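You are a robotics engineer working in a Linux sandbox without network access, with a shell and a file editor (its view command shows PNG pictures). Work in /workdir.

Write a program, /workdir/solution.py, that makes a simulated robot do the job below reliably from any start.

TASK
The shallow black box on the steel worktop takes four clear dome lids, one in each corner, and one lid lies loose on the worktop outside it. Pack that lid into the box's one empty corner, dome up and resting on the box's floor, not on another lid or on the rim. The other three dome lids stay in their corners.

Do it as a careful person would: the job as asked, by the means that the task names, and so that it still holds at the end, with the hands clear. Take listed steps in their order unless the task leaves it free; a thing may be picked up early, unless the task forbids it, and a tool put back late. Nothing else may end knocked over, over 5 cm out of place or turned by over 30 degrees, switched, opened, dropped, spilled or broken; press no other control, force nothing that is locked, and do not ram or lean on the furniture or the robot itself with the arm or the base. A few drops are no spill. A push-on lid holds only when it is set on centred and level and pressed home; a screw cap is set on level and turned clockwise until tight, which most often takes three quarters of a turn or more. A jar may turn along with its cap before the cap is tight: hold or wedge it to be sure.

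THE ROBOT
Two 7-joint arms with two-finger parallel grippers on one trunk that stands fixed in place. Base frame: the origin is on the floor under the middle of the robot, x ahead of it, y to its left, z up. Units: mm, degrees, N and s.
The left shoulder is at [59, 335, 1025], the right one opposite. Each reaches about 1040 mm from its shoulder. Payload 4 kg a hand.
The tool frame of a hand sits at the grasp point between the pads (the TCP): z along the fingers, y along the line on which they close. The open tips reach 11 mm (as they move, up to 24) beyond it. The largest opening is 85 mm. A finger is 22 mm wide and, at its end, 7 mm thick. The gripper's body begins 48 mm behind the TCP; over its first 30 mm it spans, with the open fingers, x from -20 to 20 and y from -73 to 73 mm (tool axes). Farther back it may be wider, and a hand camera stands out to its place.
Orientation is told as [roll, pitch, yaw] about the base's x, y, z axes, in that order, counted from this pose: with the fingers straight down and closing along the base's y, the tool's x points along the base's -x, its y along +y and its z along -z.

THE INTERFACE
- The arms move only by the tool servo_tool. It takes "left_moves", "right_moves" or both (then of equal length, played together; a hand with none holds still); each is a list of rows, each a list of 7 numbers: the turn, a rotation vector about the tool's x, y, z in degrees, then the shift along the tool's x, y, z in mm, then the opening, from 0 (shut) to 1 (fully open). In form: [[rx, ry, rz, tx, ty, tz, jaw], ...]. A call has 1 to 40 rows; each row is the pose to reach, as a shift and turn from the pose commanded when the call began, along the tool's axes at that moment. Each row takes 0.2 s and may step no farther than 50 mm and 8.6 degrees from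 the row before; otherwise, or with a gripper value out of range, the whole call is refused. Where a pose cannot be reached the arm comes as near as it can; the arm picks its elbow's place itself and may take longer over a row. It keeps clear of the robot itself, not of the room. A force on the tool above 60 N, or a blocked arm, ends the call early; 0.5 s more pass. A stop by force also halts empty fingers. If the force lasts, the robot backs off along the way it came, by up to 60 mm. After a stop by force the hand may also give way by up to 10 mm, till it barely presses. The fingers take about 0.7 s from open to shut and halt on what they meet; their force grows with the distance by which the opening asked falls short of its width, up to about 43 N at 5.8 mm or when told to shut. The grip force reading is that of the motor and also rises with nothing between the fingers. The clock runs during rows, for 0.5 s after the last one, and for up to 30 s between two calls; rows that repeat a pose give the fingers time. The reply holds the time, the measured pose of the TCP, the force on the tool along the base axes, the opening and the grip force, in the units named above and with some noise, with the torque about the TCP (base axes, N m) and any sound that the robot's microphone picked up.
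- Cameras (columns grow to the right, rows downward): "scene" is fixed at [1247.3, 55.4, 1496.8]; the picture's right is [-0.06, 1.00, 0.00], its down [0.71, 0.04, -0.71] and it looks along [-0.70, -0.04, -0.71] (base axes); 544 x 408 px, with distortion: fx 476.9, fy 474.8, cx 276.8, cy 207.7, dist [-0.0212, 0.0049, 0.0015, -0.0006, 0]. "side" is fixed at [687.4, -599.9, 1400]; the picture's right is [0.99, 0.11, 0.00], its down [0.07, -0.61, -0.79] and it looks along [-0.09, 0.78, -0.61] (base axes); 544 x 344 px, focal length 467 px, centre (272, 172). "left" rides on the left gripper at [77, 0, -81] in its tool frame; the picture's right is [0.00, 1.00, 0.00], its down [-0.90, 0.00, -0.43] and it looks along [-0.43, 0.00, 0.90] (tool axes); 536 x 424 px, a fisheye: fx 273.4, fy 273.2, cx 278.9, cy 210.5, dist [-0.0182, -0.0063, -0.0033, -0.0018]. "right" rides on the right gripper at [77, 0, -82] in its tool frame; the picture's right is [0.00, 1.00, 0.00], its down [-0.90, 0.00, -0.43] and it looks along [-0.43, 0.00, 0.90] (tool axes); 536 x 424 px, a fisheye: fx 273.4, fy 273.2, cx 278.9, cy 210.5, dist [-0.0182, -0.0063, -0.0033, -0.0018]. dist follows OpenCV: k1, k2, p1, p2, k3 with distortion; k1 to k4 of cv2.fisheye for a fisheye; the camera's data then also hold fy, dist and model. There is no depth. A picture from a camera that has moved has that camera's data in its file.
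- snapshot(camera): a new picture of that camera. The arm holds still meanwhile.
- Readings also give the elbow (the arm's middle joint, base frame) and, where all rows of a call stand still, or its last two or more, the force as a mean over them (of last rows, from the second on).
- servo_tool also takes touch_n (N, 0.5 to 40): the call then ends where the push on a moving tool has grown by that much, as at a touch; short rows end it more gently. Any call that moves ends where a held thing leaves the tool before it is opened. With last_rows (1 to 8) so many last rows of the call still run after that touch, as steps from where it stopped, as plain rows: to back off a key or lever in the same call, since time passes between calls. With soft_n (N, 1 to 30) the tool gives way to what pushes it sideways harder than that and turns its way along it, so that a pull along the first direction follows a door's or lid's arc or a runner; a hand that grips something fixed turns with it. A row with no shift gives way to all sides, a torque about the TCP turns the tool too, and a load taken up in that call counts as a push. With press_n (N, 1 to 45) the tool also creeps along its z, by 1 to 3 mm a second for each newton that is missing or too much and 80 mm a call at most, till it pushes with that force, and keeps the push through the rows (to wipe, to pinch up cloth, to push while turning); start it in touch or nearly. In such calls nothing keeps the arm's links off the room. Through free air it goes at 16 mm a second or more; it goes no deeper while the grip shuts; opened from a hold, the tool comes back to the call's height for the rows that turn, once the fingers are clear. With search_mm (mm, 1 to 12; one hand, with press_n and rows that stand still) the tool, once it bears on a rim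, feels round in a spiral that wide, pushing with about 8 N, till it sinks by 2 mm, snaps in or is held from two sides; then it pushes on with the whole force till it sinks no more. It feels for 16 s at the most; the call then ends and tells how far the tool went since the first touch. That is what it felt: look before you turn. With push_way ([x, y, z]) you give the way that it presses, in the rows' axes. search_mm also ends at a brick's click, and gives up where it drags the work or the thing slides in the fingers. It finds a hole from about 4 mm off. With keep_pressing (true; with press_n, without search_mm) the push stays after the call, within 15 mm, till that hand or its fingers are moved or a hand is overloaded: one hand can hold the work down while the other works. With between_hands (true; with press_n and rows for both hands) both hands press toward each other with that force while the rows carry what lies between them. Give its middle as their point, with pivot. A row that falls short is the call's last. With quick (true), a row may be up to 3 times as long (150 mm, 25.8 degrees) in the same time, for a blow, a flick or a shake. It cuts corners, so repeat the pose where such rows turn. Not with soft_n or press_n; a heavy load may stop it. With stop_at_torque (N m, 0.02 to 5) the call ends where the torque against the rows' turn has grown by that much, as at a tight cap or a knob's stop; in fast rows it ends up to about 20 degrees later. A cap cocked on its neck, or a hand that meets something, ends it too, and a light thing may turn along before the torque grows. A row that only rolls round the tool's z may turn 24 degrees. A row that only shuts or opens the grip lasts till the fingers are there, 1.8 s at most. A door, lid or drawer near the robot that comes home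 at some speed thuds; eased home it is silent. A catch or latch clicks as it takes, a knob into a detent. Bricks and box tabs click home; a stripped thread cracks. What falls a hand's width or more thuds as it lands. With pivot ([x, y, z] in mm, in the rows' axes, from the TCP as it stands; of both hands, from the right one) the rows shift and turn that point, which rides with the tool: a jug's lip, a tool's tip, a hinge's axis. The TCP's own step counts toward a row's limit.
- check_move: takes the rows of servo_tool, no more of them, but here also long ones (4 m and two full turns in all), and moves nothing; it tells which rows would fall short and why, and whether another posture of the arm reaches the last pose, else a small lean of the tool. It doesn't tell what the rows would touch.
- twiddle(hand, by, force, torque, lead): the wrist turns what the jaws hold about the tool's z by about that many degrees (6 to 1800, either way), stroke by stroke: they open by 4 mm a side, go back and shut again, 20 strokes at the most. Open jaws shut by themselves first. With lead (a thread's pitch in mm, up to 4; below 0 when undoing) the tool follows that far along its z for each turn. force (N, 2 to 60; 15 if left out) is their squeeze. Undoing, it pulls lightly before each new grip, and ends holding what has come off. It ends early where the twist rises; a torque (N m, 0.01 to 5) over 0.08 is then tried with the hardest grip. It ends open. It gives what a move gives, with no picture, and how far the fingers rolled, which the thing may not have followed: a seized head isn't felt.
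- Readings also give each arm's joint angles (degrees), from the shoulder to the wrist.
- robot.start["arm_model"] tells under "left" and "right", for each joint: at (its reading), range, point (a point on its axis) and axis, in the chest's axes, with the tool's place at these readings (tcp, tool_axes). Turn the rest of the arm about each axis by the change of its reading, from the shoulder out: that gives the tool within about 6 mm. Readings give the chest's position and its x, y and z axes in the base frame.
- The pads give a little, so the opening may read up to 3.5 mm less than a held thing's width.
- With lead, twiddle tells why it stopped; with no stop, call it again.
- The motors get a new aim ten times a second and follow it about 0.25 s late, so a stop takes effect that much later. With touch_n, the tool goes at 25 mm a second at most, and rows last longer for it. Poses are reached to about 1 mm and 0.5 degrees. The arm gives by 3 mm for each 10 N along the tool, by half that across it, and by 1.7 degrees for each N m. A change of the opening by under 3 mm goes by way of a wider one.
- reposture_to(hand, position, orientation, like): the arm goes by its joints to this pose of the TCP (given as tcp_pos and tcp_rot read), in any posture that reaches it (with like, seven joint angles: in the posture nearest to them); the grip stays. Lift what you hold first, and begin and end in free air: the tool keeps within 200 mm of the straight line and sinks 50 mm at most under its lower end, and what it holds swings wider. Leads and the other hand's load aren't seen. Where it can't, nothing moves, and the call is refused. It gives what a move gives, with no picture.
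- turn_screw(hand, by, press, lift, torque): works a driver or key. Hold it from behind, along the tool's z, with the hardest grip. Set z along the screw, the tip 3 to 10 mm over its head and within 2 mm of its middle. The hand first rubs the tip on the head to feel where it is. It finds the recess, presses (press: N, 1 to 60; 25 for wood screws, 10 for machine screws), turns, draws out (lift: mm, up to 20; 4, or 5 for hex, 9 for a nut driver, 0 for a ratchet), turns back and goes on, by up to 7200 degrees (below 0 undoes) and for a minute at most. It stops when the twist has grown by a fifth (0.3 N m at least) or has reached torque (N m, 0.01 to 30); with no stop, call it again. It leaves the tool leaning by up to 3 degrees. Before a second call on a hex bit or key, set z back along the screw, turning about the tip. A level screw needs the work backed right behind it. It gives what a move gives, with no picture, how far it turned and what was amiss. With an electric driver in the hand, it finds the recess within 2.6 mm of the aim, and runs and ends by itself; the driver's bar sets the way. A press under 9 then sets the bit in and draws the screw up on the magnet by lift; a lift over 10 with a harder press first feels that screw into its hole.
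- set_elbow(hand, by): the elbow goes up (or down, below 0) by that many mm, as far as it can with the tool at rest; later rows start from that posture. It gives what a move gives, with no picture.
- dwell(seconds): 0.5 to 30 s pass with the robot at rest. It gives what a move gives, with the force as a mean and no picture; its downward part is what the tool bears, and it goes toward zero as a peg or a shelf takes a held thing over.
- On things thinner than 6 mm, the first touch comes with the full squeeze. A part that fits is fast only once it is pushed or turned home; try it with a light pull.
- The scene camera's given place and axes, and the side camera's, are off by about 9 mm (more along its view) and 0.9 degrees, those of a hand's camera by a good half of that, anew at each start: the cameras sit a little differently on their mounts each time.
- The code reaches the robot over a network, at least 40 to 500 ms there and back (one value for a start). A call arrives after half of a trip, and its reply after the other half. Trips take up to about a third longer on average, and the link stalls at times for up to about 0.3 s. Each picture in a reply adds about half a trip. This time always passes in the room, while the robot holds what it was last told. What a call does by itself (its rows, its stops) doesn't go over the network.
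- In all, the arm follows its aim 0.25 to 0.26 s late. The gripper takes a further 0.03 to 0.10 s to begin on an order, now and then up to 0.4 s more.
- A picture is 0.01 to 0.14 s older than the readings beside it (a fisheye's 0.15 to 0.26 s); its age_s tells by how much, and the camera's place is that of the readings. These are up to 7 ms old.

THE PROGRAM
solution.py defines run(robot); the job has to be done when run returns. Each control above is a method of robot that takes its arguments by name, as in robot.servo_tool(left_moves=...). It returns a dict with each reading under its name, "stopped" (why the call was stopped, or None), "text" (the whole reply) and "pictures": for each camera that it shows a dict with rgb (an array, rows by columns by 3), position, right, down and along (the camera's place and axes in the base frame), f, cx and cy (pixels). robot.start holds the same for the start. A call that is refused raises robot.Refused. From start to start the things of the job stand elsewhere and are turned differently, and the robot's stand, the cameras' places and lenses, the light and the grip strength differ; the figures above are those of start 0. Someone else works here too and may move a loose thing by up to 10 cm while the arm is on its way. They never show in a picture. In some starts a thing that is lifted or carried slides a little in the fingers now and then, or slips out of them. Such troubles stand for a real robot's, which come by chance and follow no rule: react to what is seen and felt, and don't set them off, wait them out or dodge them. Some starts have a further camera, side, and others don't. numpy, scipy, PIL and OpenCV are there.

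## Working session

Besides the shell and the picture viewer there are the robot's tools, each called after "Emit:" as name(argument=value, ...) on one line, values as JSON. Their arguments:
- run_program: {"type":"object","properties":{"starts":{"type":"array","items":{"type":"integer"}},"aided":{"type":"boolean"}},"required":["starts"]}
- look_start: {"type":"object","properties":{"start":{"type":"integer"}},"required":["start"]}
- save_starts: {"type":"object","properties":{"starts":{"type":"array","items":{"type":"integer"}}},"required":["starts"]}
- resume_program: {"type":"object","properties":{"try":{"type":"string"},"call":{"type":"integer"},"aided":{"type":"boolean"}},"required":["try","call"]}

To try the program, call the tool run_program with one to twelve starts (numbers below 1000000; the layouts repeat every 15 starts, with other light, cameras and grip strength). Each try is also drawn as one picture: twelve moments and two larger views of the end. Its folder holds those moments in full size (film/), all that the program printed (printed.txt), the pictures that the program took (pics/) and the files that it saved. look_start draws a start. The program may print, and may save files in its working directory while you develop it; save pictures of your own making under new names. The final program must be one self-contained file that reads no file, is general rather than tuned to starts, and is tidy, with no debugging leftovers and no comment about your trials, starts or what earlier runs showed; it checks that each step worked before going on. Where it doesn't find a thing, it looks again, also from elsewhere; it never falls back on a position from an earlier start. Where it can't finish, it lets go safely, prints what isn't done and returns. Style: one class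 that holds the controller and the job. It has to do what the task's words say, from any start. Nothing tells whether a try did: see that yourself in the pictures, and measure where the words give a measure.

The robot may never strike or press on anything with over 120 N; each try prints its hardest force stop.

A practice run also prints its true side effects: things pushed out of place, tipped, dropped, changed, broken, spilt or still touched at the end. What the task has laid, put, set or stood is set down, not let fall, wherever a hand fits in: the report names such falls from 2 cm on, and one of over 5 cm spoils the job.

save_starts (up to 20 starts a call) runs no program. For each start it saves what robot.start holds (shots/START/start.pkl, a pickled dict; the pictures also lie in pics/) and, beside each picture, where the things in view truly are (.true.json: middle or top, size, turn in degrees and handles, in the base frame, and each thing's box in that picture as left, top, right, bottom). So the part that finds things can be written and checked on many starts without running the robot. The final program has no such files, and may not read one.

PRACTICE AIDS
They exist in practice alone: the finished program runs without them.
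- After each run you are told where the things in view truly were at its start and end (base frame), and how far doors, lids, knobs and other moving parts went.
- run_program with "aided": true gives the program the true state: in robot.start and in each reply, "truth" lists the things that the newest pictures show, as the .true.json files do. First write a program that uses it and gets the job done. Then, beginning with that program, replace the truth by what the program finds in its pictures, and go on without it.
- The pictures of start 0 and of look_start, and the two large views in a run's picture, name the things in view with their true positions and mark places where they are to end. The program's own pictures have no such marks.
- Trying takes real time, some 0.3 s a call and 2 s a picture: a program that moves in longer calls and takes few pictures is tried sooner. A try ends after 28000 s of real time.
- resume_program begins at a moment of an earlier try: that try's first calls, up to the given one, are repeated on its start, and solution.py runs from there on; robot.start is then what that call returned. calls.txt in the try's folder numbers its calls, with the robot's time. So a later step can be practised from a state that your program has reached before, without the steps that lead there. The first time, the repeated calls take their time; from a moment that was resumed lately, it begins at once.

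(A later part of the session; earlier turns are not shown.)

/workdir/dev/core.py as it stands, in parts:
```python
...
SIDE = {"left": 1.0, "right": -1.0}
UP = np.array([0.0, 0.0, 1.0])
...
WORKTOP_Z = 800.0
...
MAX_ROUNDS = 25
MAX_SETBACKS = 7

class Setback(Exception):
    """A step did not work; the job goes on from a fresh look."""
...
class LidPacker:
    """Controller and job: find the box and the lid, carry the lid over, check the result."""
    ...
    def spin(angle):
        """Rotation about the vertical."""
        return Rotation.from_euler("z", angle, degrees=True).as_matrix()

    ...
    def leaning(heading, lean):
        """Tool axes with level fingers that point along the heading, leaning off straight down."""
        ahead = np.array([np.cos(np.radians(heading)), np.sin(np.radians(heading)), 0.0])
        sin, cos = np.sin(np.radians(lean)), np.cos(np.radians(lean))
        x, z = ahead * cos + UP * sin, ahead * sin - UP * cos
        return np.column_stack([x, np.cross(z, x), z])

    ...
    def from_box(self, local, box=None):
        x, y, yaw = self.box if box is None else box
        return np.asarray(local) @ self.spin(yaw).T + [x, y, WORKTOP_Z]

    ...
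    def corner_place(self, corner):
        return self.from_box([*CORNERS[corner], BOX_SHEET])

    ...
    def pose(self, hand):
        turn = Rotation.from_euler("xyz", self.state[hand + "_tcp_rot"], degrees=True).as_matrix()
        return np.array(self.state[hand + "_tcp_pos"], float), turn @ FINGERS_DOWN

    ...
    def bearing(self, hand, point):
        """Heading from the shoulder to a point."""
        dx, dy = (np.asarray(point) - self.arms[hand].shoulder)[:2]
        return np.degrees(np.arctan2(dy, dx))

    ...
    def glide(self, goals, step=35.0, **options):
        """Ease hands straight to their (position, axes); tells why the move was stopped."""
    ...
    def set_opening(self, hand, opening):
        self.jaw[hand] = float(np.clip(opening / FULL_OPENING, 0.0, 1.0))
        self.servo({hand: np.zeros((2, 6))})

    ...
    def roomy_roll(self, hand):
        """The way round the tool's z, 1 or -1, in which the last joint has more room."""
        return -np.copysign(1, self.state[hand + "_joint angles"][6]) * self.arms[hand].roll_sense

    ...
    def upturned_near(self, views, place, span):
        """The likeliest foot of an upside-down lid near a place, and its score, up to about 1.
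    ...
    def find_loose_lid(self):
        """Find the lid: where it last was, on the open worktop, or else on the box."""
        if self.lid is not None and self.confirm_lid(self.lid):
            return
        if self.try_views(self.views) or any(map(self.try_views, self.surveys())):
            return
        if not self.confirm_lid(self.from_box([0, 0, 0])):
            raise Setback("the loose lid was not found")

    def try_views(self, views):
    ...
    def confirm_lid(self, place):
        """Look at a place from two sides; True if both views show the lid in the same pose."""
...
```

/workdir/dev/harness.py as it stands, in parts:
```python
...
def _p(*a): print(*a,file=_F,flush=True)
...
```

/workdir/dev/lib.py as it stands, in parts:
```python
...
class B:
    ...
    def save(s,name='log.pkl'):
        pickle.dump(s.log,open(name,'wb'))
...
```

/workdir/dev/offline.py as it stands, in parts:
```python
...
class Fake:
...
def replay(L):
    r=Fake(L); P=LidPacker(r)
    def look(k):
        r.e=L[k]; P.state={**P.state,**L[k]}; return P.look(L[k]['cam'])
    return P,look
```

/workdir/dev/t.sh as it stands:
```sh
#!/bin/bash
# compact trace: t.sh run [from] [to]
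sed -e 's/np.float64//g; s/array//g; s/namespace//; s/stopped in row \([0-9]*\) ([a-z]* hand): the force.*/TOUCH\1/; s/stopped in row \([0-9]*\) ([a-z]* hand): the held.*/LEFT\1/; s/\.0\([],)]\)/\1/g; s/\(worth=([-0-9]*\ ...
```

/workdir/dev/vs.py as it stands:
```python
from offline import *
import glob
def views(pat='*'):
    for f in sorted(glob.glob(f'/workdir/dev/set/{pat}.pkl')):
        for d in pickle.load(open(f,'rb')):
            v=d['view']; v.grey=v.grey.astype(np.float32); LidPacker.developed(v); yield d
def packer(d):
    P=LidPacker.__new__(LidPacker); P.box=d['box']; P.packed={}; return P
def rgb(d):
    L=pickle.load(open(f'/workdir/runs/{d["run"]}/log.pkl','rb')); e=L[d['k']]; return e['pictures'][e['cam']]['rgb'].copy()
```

View /workdir/runs/040_start233/film.png

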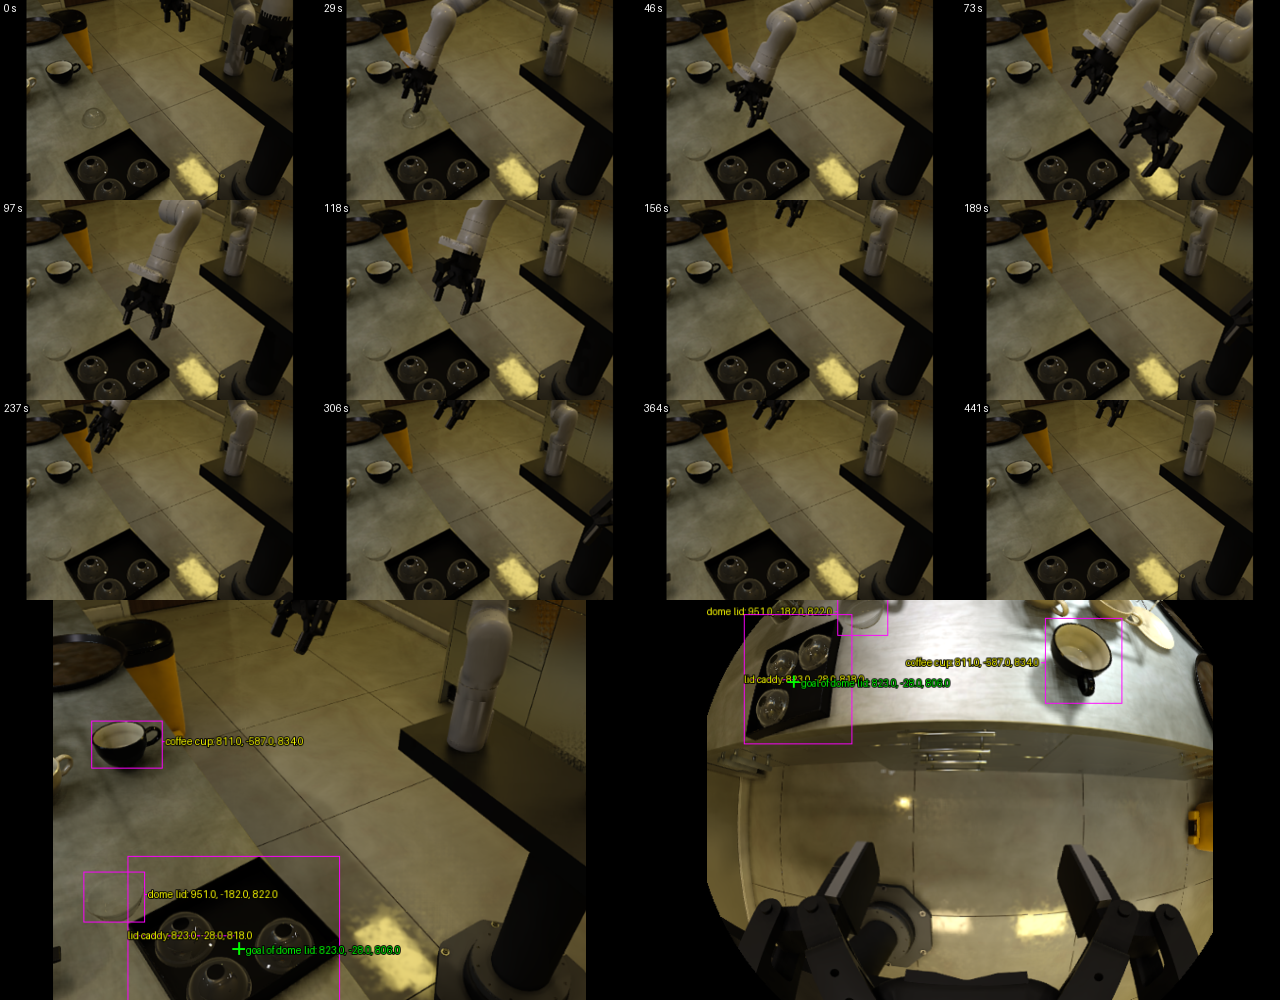

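```bash
cd /workdir; cat dev/offline.py; ls -t dev/q*.py | head -5; cat dev/q28.py; cat dev/q27.py | head -60
```

```text
from data import *
import importlib, core, time, sys
from core import *
np.set_printoptions(precision=1,suppress=True,linewidth=190)
class Fake:
    def __init__(s,L): s.start=L[0]
    def snapshot(s,camera): return s.e
def replay(L):
    r=Fake(L); P=LidPacker(r)
    def look(k):
        r.e=L[k]; P.state={**P.state,**L[k]}; return P.look(L[k]['cam'])
    return P,look
dev/q28.py
dev/q27.py
dev/q26.py
dev/q25.py
dev/q24.py
# dome scores of corners in the views from above: upright lids, flipped lids, empty corners
from offline import *
import glob
from multiprocessing import Pool
import warnings; warnings.simplefilter('ignore')
def one(f):
    name=f.split('/')[-2]; L=pickle.load(open(f,'rb'))
    if 'truth' not in L[0]: return []
    T=open(f.replace('log.pkl','trace.txt')).read().split('\n'); P,look=replay(L); out=[]; done=0; n=0
    ks=[(int(re.search(r'pic(\d+)',T[i-1])[1]),l) for i,l in enumerate(T) if l.startswith('view_box_from_above (True') and 'pic' in T[i-1]]
    for k,l in ks[:5]:
        if k>45: break
        for j in range(done+1,k+1):
            e=L[j]; h=e['cam']
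            if h==L[k]['cam'] and (j==k or j<4): P.jaw[h]=1.0 if e[h+'_opening']>84.5 else .8; v=look(j)
        done=k
        P.box=np.array([float(x) for x in re.search(r'\(\[(.*?)\]',l.replace('array',''))[1].split(',')])
        lids=[t for t in L[k]['truth'] if t['name']=='dome lid']
        for c in range(4):
            foot=P.corner_place(c); feet=P.level_grid(np.add.outer(foot[:2],[-33,33]),foot[2],3.0).reshape(-1,3)
            b,s=P.best_dome(v,feet)
            if P.beyond_box(b)>3.5-LID_RADIUS: continue
            t=min(lids,key=lambda t:np.hypot(*(b[:2]-t['centre'][:2])),default=None)
            d=np.hypot(*(b[:2]-t['centre'][:2])) if t else 999
            out.append((round(s,2),name,k,c,round(d),t['tilt'] if d<50 else None))
    return out
if __name__=='__main__':
    fs=sorted(glob.glob('/workdir/runs/02[0-8]_*/log.pkl')+glob.glob('/workdir/runs/035_*/log.pkl'))
    with Pool(2) as p: R=sum(p.map(one,fs,1),[])
    U=sorted(r for r in R if r[5] is not None and r[5]<5); print(len(U),U[:6],np.percentile([u[0] for u in U],[1,5,50]))
    print(*sorted((r for r in R if r[5] is not None and r[5]>=5),reverse=True)[:10],sep='\n')
    print(sorted((r for r in R if r[5] is None),reverse=True)[:400:25])
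from vs import *
from scipy.signal import fftconvolve
from multiprocessing import Pool
import warnings; warnings.simplefilter('ignore')
sp=LidPacker.level_grid([(-48,48)]*2,0,1.0)@[1,1j,0]
def conv(f,R,w,k):
    off=(abs(sp)-R)/w; ring=(off**2-1)*np.exp(-off**2/2-1j*k*np.angle(sp)); return fftconvolve(f,ring/np.abs(ring).sum(),'valid').real
def band(f,R,w,k):
    ring=(abs(abs(sp)-R)<w)*np.exp(-1j*k*np.angle(sp)); return fftconvolve(f,ring/np.abs(ring).sum(),'valid').real
def stats(P,v,G):
    sh=P.shade(v,G)
    xx,xy,yy=(gaussian_filter(sh,1.0,o) for o in((2,0),(1,1),(0,2))); b0=np.nan_to_num(xx-yy+2j*xy); b=b0/(abs(b0)+3e-4)
    g=np.nan_to_num(gaussian_filter(sh,1.0,(1,0))+1j*gaussian_filter(sh,1.0,(0,1))); g2=(g/(abs(g)+2e-3))**2
    base=1.7*conv(b,41,1.6,2); q=band(b**2,42,3,4); gr=band(g2,42,3,2)
    b2=b0/(abs(b0)+2e-3); q2=band(b2**2,42,3,4)
    return np.array([base,q,gr,base+q,base+gr,base+q+gr,.5*base+q+gr,base+2*q2,base+2*q])
def one(p):
    P=packer(p); F=[np.array([*t['centre'][:2],803.]) for t in p['lids'] if t['tilt']<3 and t['centre'][2]==825]
    P.packed=p.get('packed') or dict(enumerate(F[:3] or [P.from_box([0,0,3])]))
    for v in p['views']: v.grey=v.grey.astype(np.float32); v.shade=np.log(v.grey+8)
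    G=P.level_grid(np.add.outer(np.round(p['place'][:2]),[-188,188]),842.,1.0); C=G[48:-48,48:-48].reshape(-1,3)
    S=np.mean([stats(P,v,G) for v in p['views']],0).reshape(9,-1)
    ok=(P.from_lids(C)>70)&(np.abs(P.beyond_box(C))>30)
    for t in p['lids']:
        if t['tilt']<150: ok&=np.linalg.norm(C[:,:2]-t['centre'][:2],axis=1)>45
    near=np.zeros(len(C),bool)
    if p['flip'] is not None:
        d=np.linalg.norm((C-p['flip'])[:,:2],axis=1); near=d<4; ok&=d>15
    return p['run'],p['k'],(S[:,near].max(1) if near.any() else None),S[:,ok].max(1)
if __name__=='__main__':
    D=pickle.load(open('pairs2.pkl','rb'))+pickle.load(open('pairs.pkl','rb'))
    with Pool(2) as p: R=p.map(one,D)
    np.set_printoptions(precision=2)
    T=[r for r in R if r[2] is not None]; B=np.array([r[3] for r in R])
    for r in sorted(T,key=lambda r:r[2][0])[:12]: print(r[0],r[1],r[2])
    print(len(T),'bg max',B.max(0),'\nbg 95',np.percentile(B,95,axis=0),'\nbg 50',np.median(B,0))
    A=np.array([r[2] for r in T]); print('missed at bg max',(A<=B.max(0)).sum(0),'not best',sum(r[2]<=r[3] for r in T))
```

```bash
cd /workdir/dev; cat > q29.py <<'E'
from offline import *
import warnings; warnings.simplefilter('ignore')
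L=pickle.load(open('/workdir/runs/040_start233/log.pkl','rb')); P,look=replay(L)
P.box=np.array([822.3,-27.2,6.8]); P.packed={c:P.corner_place(c) for c in (0,1,3)}
V={}
for k in range(1,26):
    e=L[k]; h=e['cam']; P.jaw[h]=1.0 if e[h+'_opening']>84.5 else .8; V[k]=look(k)
place=np.array([787.,-184,800])
for ks in ([9],[10,11],[12,13],[9,10,11],[9,10,11,12,13],[15],[17],[19],[21],[15,17,19,21],[22,23]):
    t=time.time()
    f,s=P.upturned_near([V[k] for k in ks],place,260); 
    f2,s2=P.upturned_near([V[k] for k in ks],np.array([951.,-182,800]),5)
    print(ks,f,round(s,2),'at truth',f2,round(s2,2),round(time.time()-t,2))
E
python3 q29.py; ls /workdir/runs/040_start233/pics | head -20
```

```text
[9] [ 942. -175.  844.] 0.51 at truth [ 949. -180.  844.] 0.41 0.48
[10, 11] [ 952. -181.  844.] 0.23 at truth [ 952. -181.  844.] 0.23 0.48
[12, 13] [ 951. -181.  844.] 0.24 at truth [ 951. -181.  844.] 0.24 0.41
[9, 10, 11] [ 951. -181.  844.] 0.23 at truth [ 951. -181.  844.] 0.23 0.76
[9, 10, 11, 12, 13] [ 951. -181.  844.] 0.23 at truth [ 951. -181.  844.] 0.23 1.25
[15] [790. -79. 847.] 0.31 at truth [ 950. -182.  844.] 0.28 0.29
[17] [ 941. -179.  844.] 0.4 at truth [ 950. -181.  844.] 0.29 0.35
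[19] [ 942. -189.  844.] 0.41 at truth [ 950. -178.  844.] 0.24 0.27
[21] [797. -78. 847.] 0.37 at truth [ 948. -183.  844.] 0.12 0.25
[15, 17, 19, 21] [ 949. -181.  844.] 0.17 at truth [ 949. -181.  844.] 0.17 0.73
[22, 23] [ 950. -181.  844.] 0.4 at truth [ 950. -181.  844.] 0.4 0.52
000_left.json
000_left.png
000_right.json
000_right.png
000_scene.json
000_scene.png
000_side.json
000_side.png
004_left.json
004_left.png
005_right.json
005_right.png
009_right.json
009_right.png
012_right.json
012_right.png
014_right.json
014_right.png
017_right.json
017_right.png
```

```bash
cd /workdir/dev; cat x_loop.py; echo ------; cat x_flipbox.py; echo -----; cat x_turnlog.py; cat q15.py
```

```text
# ---- staged flips, several in a run; prints how each turn-over went
_deliver=LidPacker.deliver; _N=[0]
def _d(self):
    _N[0]+=1
    if _N[0]>3: return _deliver(self)
    g=self.grip; h=g.hand; foot=self.held_foot(); p,a=self.pose(h); self.grip=None
    p=p+[0,0,0]; p[2]=WORKTOP_Z+115
    self.glide({h:(p,a)},15.0); p[0]=max(p[0],815)
    b=self.leaning(self.bearing(h,p)-25*SIDE[h],80)
    self.glide({h:(p,b)}); sense=self.roomy_roll(h)
    for r in (90,175): self.glide({h:(p,b@self.spin(r*sense))})
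    c=b@self.spin(175*sense)
    self.glide({h:(p-44*UP,c)},touch_n=3)
    self.set_opening(h,85); self.glide({h:(p+60*UP,c)})
    self.lid=np.append(p[:2],WORKTOP_Z); self.setbacks=0; _p('STAGED')
LidPacker.deliver=_d
_tlo=LidPacker.turn_lid_over; _servo=LidPacker.servo; _R=[]
def _s(self,rows,**o):
    r=_servo(self,rows,**o)
    for h in rows:
        if self.pose(h)[1][2,0]>-0.5: continue
        T=self.robot.r.snapshot(camera='scene')['truth']
        T=[t for t in T if t['name']=='dome lid' and self.from_lids(np.array(t['centre']))>4] or [t for t in self.robot.r.snapshot(camera=h)['truth'] if t['name']=='dome lid' and self.from_lids(np.array(t['centre']))>4]
        _R.append(f"{h[0]}z{self.pose(h)[0][2]-800:.0f}{'T' if r else ''} o{self.opening(h):.0f} "+(f"{T[0]['tilt']}d/{T[0]['foot_top_z'][0]-800:.0f}" if T else '?'))
    return r
def _t(self):
    LidPacker.servo=_s; _R.clear()
    try: _tlo(self)
    finally: LidPacker.servo=_servo; _p('TURN',_L[-1],' | '.join(_R))
LidPacker.turn_lid_over=_t

_L=[]; _pl=LidPacker.pinch_lid
def _q(self,hand,tcp,axes): _L.append(f"{hand} lean {np.degrees(np.arccos(-axes[2,2])):.0f}"); _pl(self,hand,tcp,axes)
LidPacker.pinch_lid=_q
MAX_SETBACKS=4
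------

# ---- staged flip: the first time, the held lid is turned over and let go in the empty corner
_deliver=LidPacker.deliver
def _d(self):
    if self.grip.spot is not None: return _deliver(self)
    LidPacker.deliver=_deliver
    g=self.grip; h=g.hand; foot=self.free_place(); p,a=self.pose(h); self.grip=None
    p[2]=WORKTOP_Z+150
    self.glide({h:(p,a)},15.0)
    p=foot+147*UP; hd=self.bearing(h,p)-25*SIDE[h]
    b=self.leaning(hd,80); p=p-12*b[:,2]
    self.glide({h:(p,b)}); sense=self.roomy_roll(h)
    for r in (90,175): self.glide({h:(p,b@self.spin(r*sense))})
    c=b@self.spin(175*sense)
    self.glide({h:(p-90*UP,c)},touch_n=2)
    self.set_opening(h,85); self.glide({h:(self.pose(h)[0]+90*UP,c)})
    self.lid=foot; _p('STAGED')
LidPacker.deliver=_d
-----

_tlo=LidPacker.turn_lid_over; _servo=LidPacker.servo; _R=[]
def _s(self,rows,**o):
    r=_servo(self,rows,**o)
    for h in rows:
        if self.pose(h)[1][2,0]>-0.5: continue
        T=self.robot.r.snapshot(camera='scene')['truth']
        T=[t for t in T if t['name']=='dome lid' and self.from_lids(np.array(t['centre']))>4] or [t for t in self.robot.r.snapshot(camera=h)['truth'] if t['name']=='dome lid' and self.from_lids(np.array(t['centre']))>4]
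        _R.append(f"{h[0]}z{self.pose(h)[0][2]-800:.0f}{'T' if r else ''} o{self.opening(h):.0f} "+(f"{T[0]['tilt']}d/{T[0]['foot_top_z'][0]-800:.0f}" if T else '?'))
    return r
def _t(self):
    LidPacker.servo=_s; _R.clear()
    try: _tlo(self)
    finally: LidPacker.servo=_servo; _p('TURN',_L[-1],' | '.join(_R))
LidPacker.turn_lid_over=_t

_L=[]; _pl=LidPacker.pinch_lid
def _q(self,hand,tcp,axes): _L.append(f"{hand} lean {np.degrees(np.arccos(-axes[2,2])):.0f}"); _pl(self,hand,tcp,axes)
LidPacker.pinch_lid=_q
MAX_SETBACKS=5
import glob,re,sys
for d in sorted(sum([glob.glob(f'runs/{n}_start*') for n in sys.argv[1:]],[])):
    try: T=open(d+'/trace.txt').read().split('\n')
    except Exception: continue
    out=[]
    for i,l in enumerate(T):
        if l.startswith('pick_up') and 'SETBACK' not in l:
            m=re.search(r"lean=(\d+), height=(\d+)",l)
            a=re.search(r"\[([-\d.]+), ([-\d.]+), ([-\d.]+)\] \[.*op ([\d.]+) ([\d.]+) F \[.*, ([-\d.]+)\]",T[i-1])
            b=re.search(r"\[([-\d.]+), ([-\d.]+), ([-\d.]+)\] \[",T[i-2])
            out.append(f"| L{m[1]} h{m[2]} op{a[4]} dz{float(a[3])-float(b[3]):.1f} Fz{a[6]}")
        if 'SETBACK the lid sl' in l and l.startswith('put'):
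            a=re.search(r"\[([-\d.]+), ([-\d.]+), ([-\d.]+)\] \[.*op ([\d.]+) ([\d.]+) F \[.*, ([-\d.]+)\]",T[i-1])
            if a: out.append(f"SLIP z{float(a[3]):.0f} op{a[4]}/{a[5]} Fz{a[6]}")
        if re.search(r"\], (1[2-8]\d), 8",l) and 'FLIP' not in out: out.append('FLIP')
    print(d[5:],*out)
```

```bash
cd /workdir; python3 - <<'E'
from PIL import Image
import glob
fs=['runs/040_start228/pics/000_scene.png','runs/040_start233/pics/000_scene.png']
L=sorted(glob.glob('runs/040_start233/pics/*_left.png'))
print(L[:8])
ims=[Image.open(f).convert('RGB') for f in fs+[L[4],L[5]]]
W=Image.new('RGB',(1088,840))
for i,im in enumerate(ims): W.paste(im,((i%2)*544,(i//2)*416))
W.save('dev/v.png')
E
```

```text
['runs/040_start233/pics/000_left.png', 'runs/040_start233/pics/004_left.png', 'runs/040_start233/pics/048_left.png', 'runs/040_start233/pics/052_left.png', 'runs/040_start233/pics/056_left.png', 'runs/040_start233/pics/060_left.png', 'runs/040_start233/pics/072_left.png', 'runs/040_start233/pics/075_left.png']
```

View /workdir/dev/v.png

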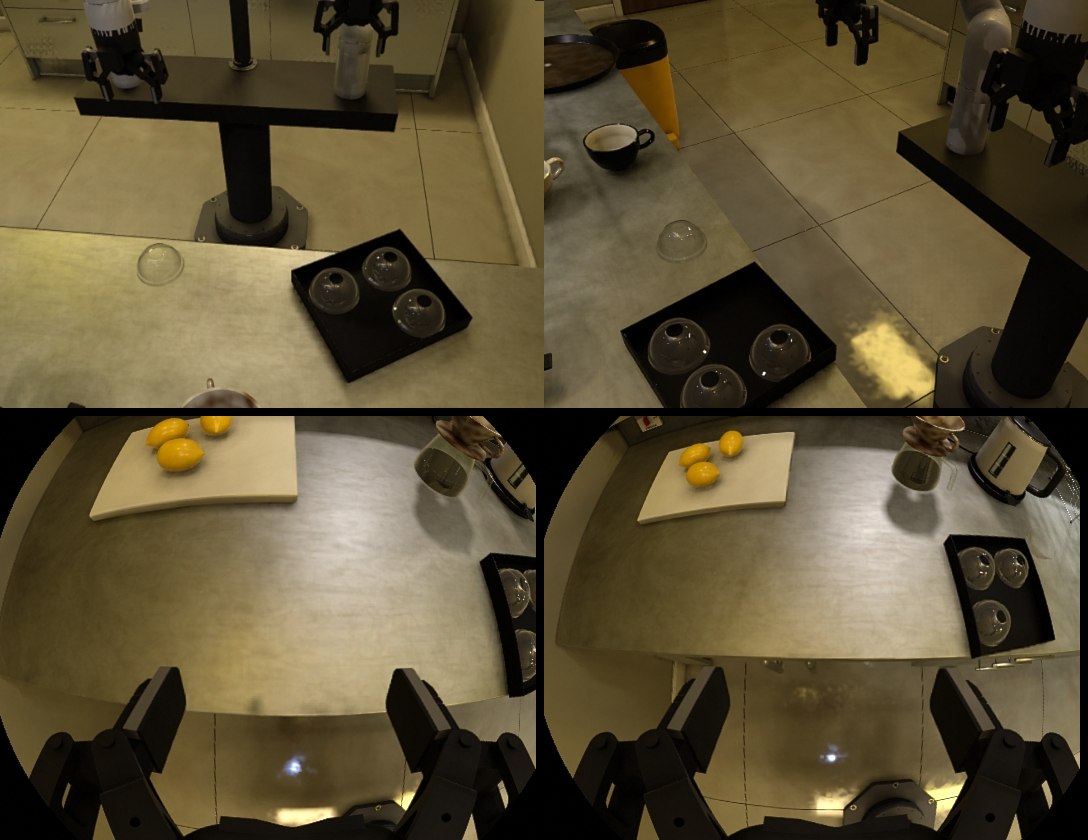

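```bash
cd /workdir; python3 - <<'E'
p='/workdir/dev/core.py'
s=open(p).read()
def rep(a,b):
    global s
    assert s.count(a)==1,(s.count(a),a)
    s=s.replace(a,b)
rep('"""Find the lid: where it last was, on the open worktop, or else on the box."""',
    '"""Find the lid: where it last was, on the open worktop, or else on and round the box."""')
rep('''        if not self.confirm_lid(self.from_box([0, 0, 0])):
            raise Setback("the loose lid was not found")
''','''        patches = self.from_box([0, 0, 0]) + [(0, 0, 0), *product((70, -70), (-200, 200), [0])]
        if not any(map(self.confirm_lid, patches)):
            raise Setback("the loose lid was not found")
''')
open(p,'w').write(s)
E
cat > dev/x_lost.py <<'E'

# ---- staged flip beside the box; the program is told a place 190 mm from it
_deliver=LidPacker.deliver
def _d(self):
    LidPacker.deliver=_deliver
    g=self.grip; h=g.hand; p,a=self.pose(h); self.grip=None
    p[2]=WORKTOP_Z+115
    self.glide({h:(p,a)},15.0)
    p[0]=min(self.box[0]+110,930); p[1]=max(min(self.box[1]-230,-20),p[1]-60)
    b=self.leaning(self.bearing(h,p)-20*SIDE[h],80)
    self.glide({h:(p,b)}); sense=self.roomy_roll(h)
    for r in (90,175): self.glide({h:(p,b@self.spin(r*sense))})
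    c=b@self.spin(175*sense)
    self.glide({h:(p-44*UP,c)},touch_n=3)
    self.set_opening(h,85); self.glide({h:(p+60*UP,c)})
    self.lid=np.array([p[0]-190,p[1],WORKTOP_Z]); self.setbacks=0; _p('STAGED')
LidPacker.deliver=_d
MAX_SETBACKS=4
E
cat dev/core.py dev/harness.py dev/x_lost.py > solution.py
```

```text
(no output)
```

Emit:
run_program(starts=[233,229,225,232,236,234], aided=true)

```text
start 233: the program ran to its end; ended at 386 s after 170 calls; force stops 0; side effects: none; picture: runs/041_start233/film.png
truly, at the start (base frame, mm): dome lid middle [801.0, -279.0, 822.0], turned 141.0 degrees; lid caddy middle [823.0, -28.0, 818.0], turned 7.0 degrees; dome lid middle [762.0, 15.0, 825.0], turned 7.0 degrees
truly, at the end (base frame, mm): dome lid middle [774.0, -82.0, 825.0], turned -146.0 degrees; lid caddy middle [823.0, -28.0, 818.0], turned 7.0 degrees; coffee cup middle [811.0, -587.0, 834.0], turned -178.0 degrees
truly, parts that move: kettle switch turns from 0 (shut) to 14 (open) degrees: 0 at the start, 0 to 0 on the way, 0 at the end; kettle lid turns from 0 (shut) to 82 (open) degrees: -0 at the start, -0 to -0 on the way, -0 at the end
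Setback: the lid slipped out of the fingers
Setback: the lid lay upside down and had to be turned over
Done: a lid stands in each corner of the box.

start 229: the program ran to its end; ended at 382 s after 143 calls; force stops 0; side effects: none; picture: runs/041_start229/film.png
truly, at the start (base frame, mm): dome lid middle [777.0, -207.0, 822.0], turned 65.0 degrees; lid caddy middle [792.0, 77.0, 818.0], turned 6.0 degrees; dome lid middle [732.0, 120.0, 825.0], turned 6.0 degrees; dome lid middle [841.0, 133.0, 825.0], turned 6.0 degrees; dome lid middle [852.0, 33.0, 825.0], turned 6.0 degrees
truly, at the end (base frame, mm): dome lid middle [817.0, -122.0, 822.0], turned 104.0 degrees; lid caddy middle [792.0, 77.0, 818.0], turned 6.0 degrees; dome lid middle [732.0, 120.0, 825.0], turned 6.0 degrees
truly, parts that move: kettle switch turns from 0 (shut) to 14 (open) degrees: 0 at the start, 0 to 0 on the way, 0 at the end; kettle lid turns from 0 (shut) to 82 (open) degrees: -0 at the start, -0 to -0 on the way, -0 at the end
Setback: the lid slipped out of the fingers
Setback: the lid slipped out of the fingers
Setback: the lid slipped out of the fingers
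Setback: the lid lay upside down and had to be turned over
Not done: the box does not hold a lid in each corner.

start 225: the program ran to its end; ended at 340 s after 127 calls; force stops 0; side effects: none; picture: runs/041_start225/film.png
truly, at the start (base frame, mm): dome lid middle [820.0, -122.0, 822.0], turned -117.0 degrees; lid caddy middle [802.0, 164.0, 818.0], turned 2.0 degrees; dome lid middle [745.0, 212.0, 825.0], turned 2.0 degrees
truly, at the end (base frame, mm): dome lid middle [749.0, 115.0, 825.0], turned 38.0 degrees; lid caddy middle [802.0, 164.0, 818.0], turned 2.0 degrees; dome lid middle [745.0, 212.0, 825.0], turned 2.0 degrees; coffee cup middle [761.0, -637.0, 834.0], turned -178.0 degrees
truly, parts that move: kettle switch turns from 0 (shut) to 14 (open) degrees: 0 at the start, 0 to 0 on the way, 0 at the end; kettle lid turns from 0 (shut) to 82 (open) degrees: -0 at the start, -0 to -0 on the way, -0 at the end
Setback: the lid lay upside down and had to be turned over
Done: a lid stands in each corner of the box.

start 232: the program ran to its end; ended at 286 s after 119 calls; force stops 0; side effects: none; picture: runs/041_start232/film.png
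truly, at the start (base frame, mm): dome lid middle [797.0, -180.0, 822.0], turned -99.0 degrees; lid caddy middle [866.0, 116.0, 818.0], turned 95.0 degrees
truly, at the end (base frame, mm): dome lid middle [919.0, 64.0, 825.0], turned 98.0 degrees; lid caddy middle [866.0, 116.0, 818.0], turned 95.0 degrees; dome lid middle [811.0, 167.0, 825.0], turned 95.0 degrees
truly, parts that move: kettle switch turns from 0 (shut) to 14 (open) degrees: 0 at the start, 0 to 0 on the way, 0 at the end; kettle lid turns from 0 (shut) to 82 (open) degrees: -0 at the start, -0 to -0 on the way, -0 at the end; right bar fridge door turns from 0 (shut) to 105 (open) degrees: 0 at the start, 0 to 0 on the way, 0 at the end
Setback: the lid lay upside down and had to be turned over
Done: a lid stands in each corner of the box.

start 236: the program ran to its end; ended at 348 s after 138 calls; force stops 0; side effects: none; picture: runs/041_start236/film.png
truly, at the start (base frame, mm): dome lid middle [777.0, -5.0, 822.0], turned 40.0 degrees; lid caddy middle [837.0, 239.0, 818.0], turned -172.0 degrees; dome lid middle [776.0, 281.0, 825.0], turned -172.0 degrees; dome lid middle [790.0, 182.0, 825.0], turned -172.0 degrees
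truly, at the end (base frame, mm): dome lid middle [886.0, 296.0, 825.0], turned -147.0 degrees; lid caddy middle [837.0, 239.0, 818.0], turned -172.0 degrees; dome lid middle [776.0, 281.0, 825.0], turned -172.0 degrees; coffee cup middle [811.0, -587.0, 834.0], turned -178.0 degrees; dome lid middle [790.0, 182.0, 825.0], turned -172.0 degrees
truly, parts that move: kettle switch turns from 0 (shut) to 14 (open) degrees: 0 at the start, 0 to 0 on the way, 0 at the end; kettle lid turns from 0 (shut) to 82 (open) degrees: -0 at the start, -0 to -0 on the way, -0 at the end
Setback: the lid lay upside down and had to be turned over
Done: a lid stands in each corner of the box.

start 234: the program ran to its end; ended at 321 s after 131 calls; force stops 0; side effects: none; picture: runs/041_start234/film.png
truly, at the start (base frame, mm): dome lid middle [840.0, -368.0, 822.0], turned -126.0 degrees; lid caddy middle [888.0, 62.0, 818.0], turned 124.0 degrees
truly, at the end (base frame, mm): dome lid middle [961.0, 41.0, 825.0], turned -89.0 degrees; lid caddy middle [888.0, 63.0, 818.0], turned 124.0 degrees
truly, parts that move: kettle switch turns from 0 (shut) to 14 (open) degrees: 0 at the start, 0 to 0 on the way, 0 at the end; kettle lid turns from 0 (shut) to 82 (open) degrees: -0 at the start, -0 to -0 on the way, -0 at the end; second bar cabinet drawer slides from 0 (shut) to 475 (open) mm: 0 at the start, 0 to 0 on the way, 0 at the end; third bar cabinet drawer slides from 0 (shut) to 475 (open) mm: 0 at the start, 0 to 0 on the way, 0 at the end
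Slip: the lid slid in the fingers
Slip: the lid slipped out of the fingers
Slip: the lid slipped out of the fingers
Slip: the lid slid in the fingers
Done: a lid stands in each corner of the box.
```

```bash
cd /workdir; for r in 041_start229 041_start233; do echo == $r; dev/t.sh $r | awk '/^plan_pinch/{c=14} c>0{print; c--} /^confirm_lid \(\(/{print}' | cut -c1-170; done
```

```text
== 041_start229
confirm_lid (([ 777.1, -206.5, 800. ]), ([ 0., 0., 100.]))
confirm_lid (([ 857.2, -153. , 844. ]), ([ -0., -0., -100.]))
plan_pinch ('right', 1, ([ 874.3, -191.8, 851.8]), ([ 73.2, 54.7, -40.7]))
 #65 t169.9 right 10 [875.3, -190.9, 928.1] [0, 66, -143.2] op 85.2 0.0 F [-0.1, -0.1, 0.5] 
 #66 t171.7 right 2 [875.2, -190.8, 927.9] [0, 65.9, -143.3] op 26.4 0.0 F [-0.7, 0.2, 0] 
 #67 t176.8 right 21 [874.3, -191.9, 851.8] [-0.1, 65.9, -143.3] op 26.4 0.1 F [0.4, 0.4, -0.3] 
 #68 t178.5 right 2 [874.9, -191.2, 855.1] [-0.6, 66.2, -143.2] op 6.2 42.6 F [0.1, -0.4, 3.2] 
 #69 t181.5 right 11 [874.2, -192.4, 919.6] [0, 65.9, -143.3] op 0.1 31.5 F [1.5, 0, 0] LEFT11
 #70 t182.9 right 2 [874.2, -192.5, 919.7] [0, 65.9, -143.4] op 6.0 0.1 F [-0.3, -0.2, 0.7] 
turn_lid_over SETBACK the lid slipped out of the fingers
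work_round SETBACK the lid slipped out of the fingers
 #71 t185.0 right 2 [874.2, -192.5, 919.7] [0, 65.9, -143.4] op 85.1 0.1 F [-0.2, 0.4, -0.2] 
 #72 t186.9 right 5 [874, -193.1, 963.5] [0, 65.9, -143.3] op 85.1 0.0 F [-0.1, 0.4, -0.1] 
 #73 t191.2 right 17 [519.1, -399.4, 1081] [0, 30.1, 180] op 85.1 0.1 F [-0.6, 0.5, -0.1] 
 #74 t195.1 left 15 [719.3, 103.3, 1020.3] [0, 31.7, 160.7] op 85.2 0.2 F [0.8, -0.3, -0.1] 
 #75 snap left pic27 [([881, -176, 822], 180, 800)]
confirm_lid (([ 880.2, -175.4, 844. ]), ([ -0., -0., -100.]))
plan_pinch ('right', 1, ([ 896.1, -214.7, 851.8]), ([ 74.9, 52.3, -40.7]))
 #85 t220.1 right 10 [895.4, -214.8, 925.7] [0.1, 66.2, -145] op 85.1 0.1 F [0, 0.5, 0.1] 
 #86 t222.0 right 2 [895.2, -214.7, 925.6] [0.1, 66.2, -145] op 26.5 0.0 F [0.2, -0.7, 0.4] 
 #87 t227.0 right 21 [896, -214.6, 850.9] [0, 66.2, -145.1] op 26.5 0.0 F [-0.6, 0.1, -0.3] 
 #88 t228.7 right 2 [896.8, -214, 855.4] [-0.7, 66.2, -145.7] op 5.9 42.0 F [-0.7, 0.7, 3] 
 #89 t231.6 right 11 [895.7, -214.6, 918.5] [-0.1, 66, -145.2] op 0.1 35.5 F [0.1, -0.2, 0.2] LEFT11
 #90 t233.1 right 2 [895.7, -214.7, 918.7] [-0.1, 66, -145.2] op 6.1 0.2 F [0.5, -0.4, -0.2] 
turn_lid_over SETBACK the lid slipped out of the fingers
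work_round SETBACK the lid slipped out of the fingers
 #91 t235.0 right 2 [895.7, -214.6, 918.7] [-0.1, 66, -145.2] op 85.3 0.0 F [0.5, 0.9, 0.6] 
 #92 t236.4 right 3 [895.7, -214.5, 924.3] [-0.1, 66, -145.2] op 85.3 0.0 F [-0.5, -0.1, -0.9] 
 #93 t238.3 right 5 [895.5, -215.1, 965.1] [-0.1, 66, -145.2] op 85.3 0.1 F [-0.3, -0.5, 0.2] 
 #94 t242.8 right 18 [519.8, -400.2, 1078.7] [0, 30.1, 179.7] op 85.3 0.0 F [-1.1, -0.8, -0.1] 
 #95 t246.7 left 15 [719.1, 102.6, 1020.1] [-0.2, 32.2, 160.4] op 85.2 0.0 F [0.5, 0.2, 0.5] 
confirm_lid (([ 886.7, -182.6, 844. ]), ([ -0., -0., -100.]))
plan_pinch ('right', 1, ([ 902.2, -222. , 851.8]), ([ 75.4, 51.6, -40.7]))
 #102 t266.0 right 11 [902.2, -223.1, 927.4] [-0.2, 65.6, -145.8] op 85.3 0.1 F [0.8, -0.6, -0.2] 
 #103 t267.9 right 2 [902.1, -222.8, 927.1] [-0.3, 65.6, -145.9] op 25.9 0.1 F [0.4, -0.5, 0.2] 
 #104 t272.9 right 21 [902.8, -222.4, 851.9] [0, 66.1, -145.7] op 25.9 0.1 F [-0.1, 0.2, 0.2] 
 #105 t274.6 right 2 [903.3, -221.9, 855.6] [-0.6, 66.4, -146.2] op 5.0 40.9 F [-0.2, -0.5, 3.2] 
 #106 t277.7 right 11 [901.8, -221.3, 923.1] [1.1, 65.7, -144.6] op 5.0 41.4 F [-0.7, -0.2, -0.6] 
tipping_place (([772.1, -98.7, 800. ]), (50.869243181111536))
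 #107 t280.3 right 11 [796.7, -121.7, 925.5] [-0.7, 69.3, -132.9] op 0.1 33.0 F [0.3, 0.7, 0.3] LEFT9
 #108 t281.8 right 2 [797.6, -122.8, 925.6] [-0.6, 69.3, -132.9] op 6.1 0.0 F [-0.3, -0.1, 0.1] 
turn_lid_over SETBACK the lid slipped out of the fingers
work_round SETBACK the lid slipped out of the fingers
 #109 t283.9 right 2 [797.6, -122.8, 925.5] [-0.6, 69.3, -132.9] op 85.4 0.0 F [-0.8, 0, -0.6] 
 #110 t285.7 right 5 [797.8, -123.4, 964.7] [-0.5, 69.3, -132.9] op 85.4 0.1 F [-0.3, -0.3, 0.3] 
 #111 t290.1 right 17 [520.2, -399.4, 1080] [0.1, 29.9, -179.7] op 85.4 0.0 F [0.6, 0.8, 0.1] 
confirm_lid (([ 842.7, -151.7, 844. ]), ([ -0., -0., -100.]))
plan_pinch ('right', 1, ([ 860.1, -190.3, 851.8]), ([ 72.9, 55.1, -40.7]))
 #123 t318.5 right 10 [860.5, -190.8, 927.6] [-0.6, 66, -143.6] op 85.4 0.0 F [0, -0.1, 0.5] 
 #124 t320.4 right 2 [860.3, -190.4, 927.5] [-0.7, 66, -143.7] op 25.5 0.1 F [0.7, 0.3, 0.3] 
 #125 t325.4 right 21 [860, -191.3, 850.9] [0.7, 66.4, -142.4] op 25.5 0.0 F [-0.4, 0.1, -0.3] 
 #126 t327.1 right 2 [860.1, -190.6, 856] [-0.3, 66.7, -143.3] op 7.0 43.8 F [-1, -0.1, 4.8] 
 #127 t330.2 right 11 [859.9, -190.6, 922] [0.4, 65.6, -142.7] op 5.7 41.5 F [-0.7, -0.6, 0] 
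 #128 t331.7 right 3 [860.7, -189.9, 927.2] [0.7, 66, -142.1] op 5.7 41.6 F [-0.1, 1, -0.1] 
tipping_place (([772.1, -98.8, 800. ]), (50.85955020584254))
 #129 t334.1 right 8 [771.2, -98.2, 925] [-0.5, 70, -129.4] op 5.7 41.7 F [0.7, -0.4, 0.3] 
 #130 t339.6 right 23 [772.1, -99.7, 924.9] [-69.8, -9.1, 137.2] op 5.3 41.0 F [0.3, -0.1, -0.6] 
 #131 t345.7 right 26 [772.2, -98.8, 924.8] [56.4, -51.8, -11.7] op 5.3 41.0 F [0.2, 0.3, 0.4] 
 #132 t350.9 right 26 [773, -98.5, 850.1] [56.3, -52.2, -11.6] op 5.3 41.3 F [-0.6, -0.2, 0.7] TOUCH22
 #133 t352.4 right 2 [772.2, -98.7, 850.1] [55.8, -51.8, -11.2] op 10.0 0.1 F [0, -0.4, -0.6] 
 #134 t355.3 right 10 [756.7, -117.5, 829.5] [0.5, -52.3, 50.9] op 10.0 0.1 F [-0.5, 0.5, 0.5] 
== 041_start233
confirm_lid (([ 800.9, -278.9, 800. ]), ([ 0., 0., 100.]))
confirm_lid (([ 913. , -299.1, 844. ]), ([ -0., -0., -100.]))
plan_pinch ('right', 1, ([ 922.8, -340.3, 851.8]), ([ 81.9, 40.5, -40.7]))
 #72 t156.6 right 11 [924.6, -337.6, 927.7] [-0.2, 66.3, -153.6] op 85.3 0.0 F [0.7, 0, 0.2] 
 #73 t158.0 right 2 [924.5, -338.3, 927] [-0.2, 66.3, -153.6] op 26.6 0.0 F [-0.8, 0.4, -0.7] 
 #74 t162.8 right 21 [922.9, -339.9, 853.6] [-0.2, 66.3, -153.6] op 26.6 0.0 F [-0.3, 0.2, 0] 
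 #75 t164.1 right 2 [923.6, -339, 857] [-1.1, 66.2, -155] op 3.4 28.5 F [1.6, 0.7, 3.1] 
 #76 t166.9 right 11 [921.6, -340.4, 922.3] [1.1, 65.8, -152.5] op 3.2 28.3 F [-0.4, -0.5, -0.6] 
 #77 t168.1 right 3 [922.4, -340.4, 927.1] [-0.7, 66, -154.1] op 3.2 27.6 F [0, 0.8, 0.5] 
tipping_place (([ 799.4, -199.6, 800. ]), (42.86168356450457))
 #78 t170.8 right 11 [801.1, -200, 924.1] [0.5, 69.8, -136.9] op 3.2 28.2 F [-0.4, -0.3, 0.4] 
 #79 t176.0 right 23 [798.9, -200, 925.8] [-69.7, -9.5, 129.5] op 2.6 27.3 F [0.6, -1.1, 0.1] 
 #80 t179.9 right 26 [797.9, -198.7, 925.1] [-20, -68.7, 64] op 0.0 23.6 F [0.3, 0.5, 0.6] LEFT17
 #81 t181.1 right 2 [797.9, -198.7, 925.1] [-20, -68.7, 64] op 6.0 0.1 F [0.2, 0.7, -0.4] 
turn_lid_over SETBACK the lid slipped out of the fingers
work_round SETBACK the lid slipped out of the fingers
confirm_lid (([ 869.2, -179.3, 844. ]), ([ -0., -0., -100.]))
plan_pinch ('right', 1, ([ 885. , -218.7, 851.8]), ([ 75.1, 52.1, -40.7]))
 #123 t272.6 right 11 [886.4, -218.8, 927.4] [-0.1, 66, -145.2] op 85.3 0.0 F [0.3, 1, -0.9] 
 #124 t274.2 right 2 [886.3, -218.8, 927.4] [-0.1, 66, -145.2] op 26.3 0.2 F [0, -0.6, -0.2] 
 #125 t279.0 right 21 [885.5, -218.2, 853.2] [-0.1, 66, -145.3] op 26.3 0.1 F [0, 0.1, -0.3] 
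 #126 t280.3 right 2 [886.1, -219, 857.7] [-0.4, 66.3, -145.5] op 5.3 29.9 F [-0.2, -0.6, 3.5] 
 #127 t282.9 right 10 [884.2, -217, 921] [-0.1, 66, -145.3] op 3.8 28.7 F [0.3, -0.3, -0.2] 
 #128 t284.1 right 3 [884.2, -219.2, 928.2] [-0.1, 66, -145.2] op 3.4 28.8 F [0.6, -0.8, 0.4] 
tipping_place (([ 799.5, -198.8, 800. ]), (42.919002351289535))
 #129 t285.9 right 6 [800.7, -197.1, 924.5] [0.1, 70, -137.3] op 3.4 28.9 F [-0.4, 0.3, 0.4] 
 #130 t291.0 right 23 [799.8, -199.7, 924.2] [-69.4, -9.4, 129.5] op 3.4 28.4 F [-0.1, 0.5, -0.1] 
 #131 t296.8 right 26 [798.8, -198.6, 924.9] [56.5, -52.3, -19.5] op 3.4 28.4 F [0, -0.5, 0.5] 
 #132 t302.1 right 26 [800.1, -200.2, 845.8] [56.2, -52.9, -19.4] op 3.4 28.2 F [0.7, -1.4, 0.6] TOUCH24
 #133 t303.0 right 2 [798.6, -199.5, 844.5] [56.5, -52.1, -19.6] op 8.0 0.1 F [-0.6, 0, 0.3] 
 #134 t305.6 right 10 [781.2, -216.1, 829.9] [-0.1, -52.3, 43] op 8.0 0.0 F [-0.3, 0.3, 0.4] 
confirm_lid (([ 853.4, -228.7, 800. ]), ([ 0., 0., 100.]))
```

```bash
cd /workdir; sed -i 's/^MAX_SETBACKS = 7/MAX_SETBACKS = 9/' dev/core.py; cp dev/core.py dev/core_v10.py; cp dev/core.py solution.py; awk 'length>100' solution.py; grep -n "truth\|open(\|pickle\|start [0-9]\|print(" solution.py; tail -5 solution.py
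```

```text
1080:                print("Slip:", slip)
1189:            print("Setback:", setback)
1201:        print("Done: a lid stands in each corner of the box." if done
              else "Not done: the box does not hold a lid in each corner.")


def run(robot):
    LidPacker(robot).run()
```

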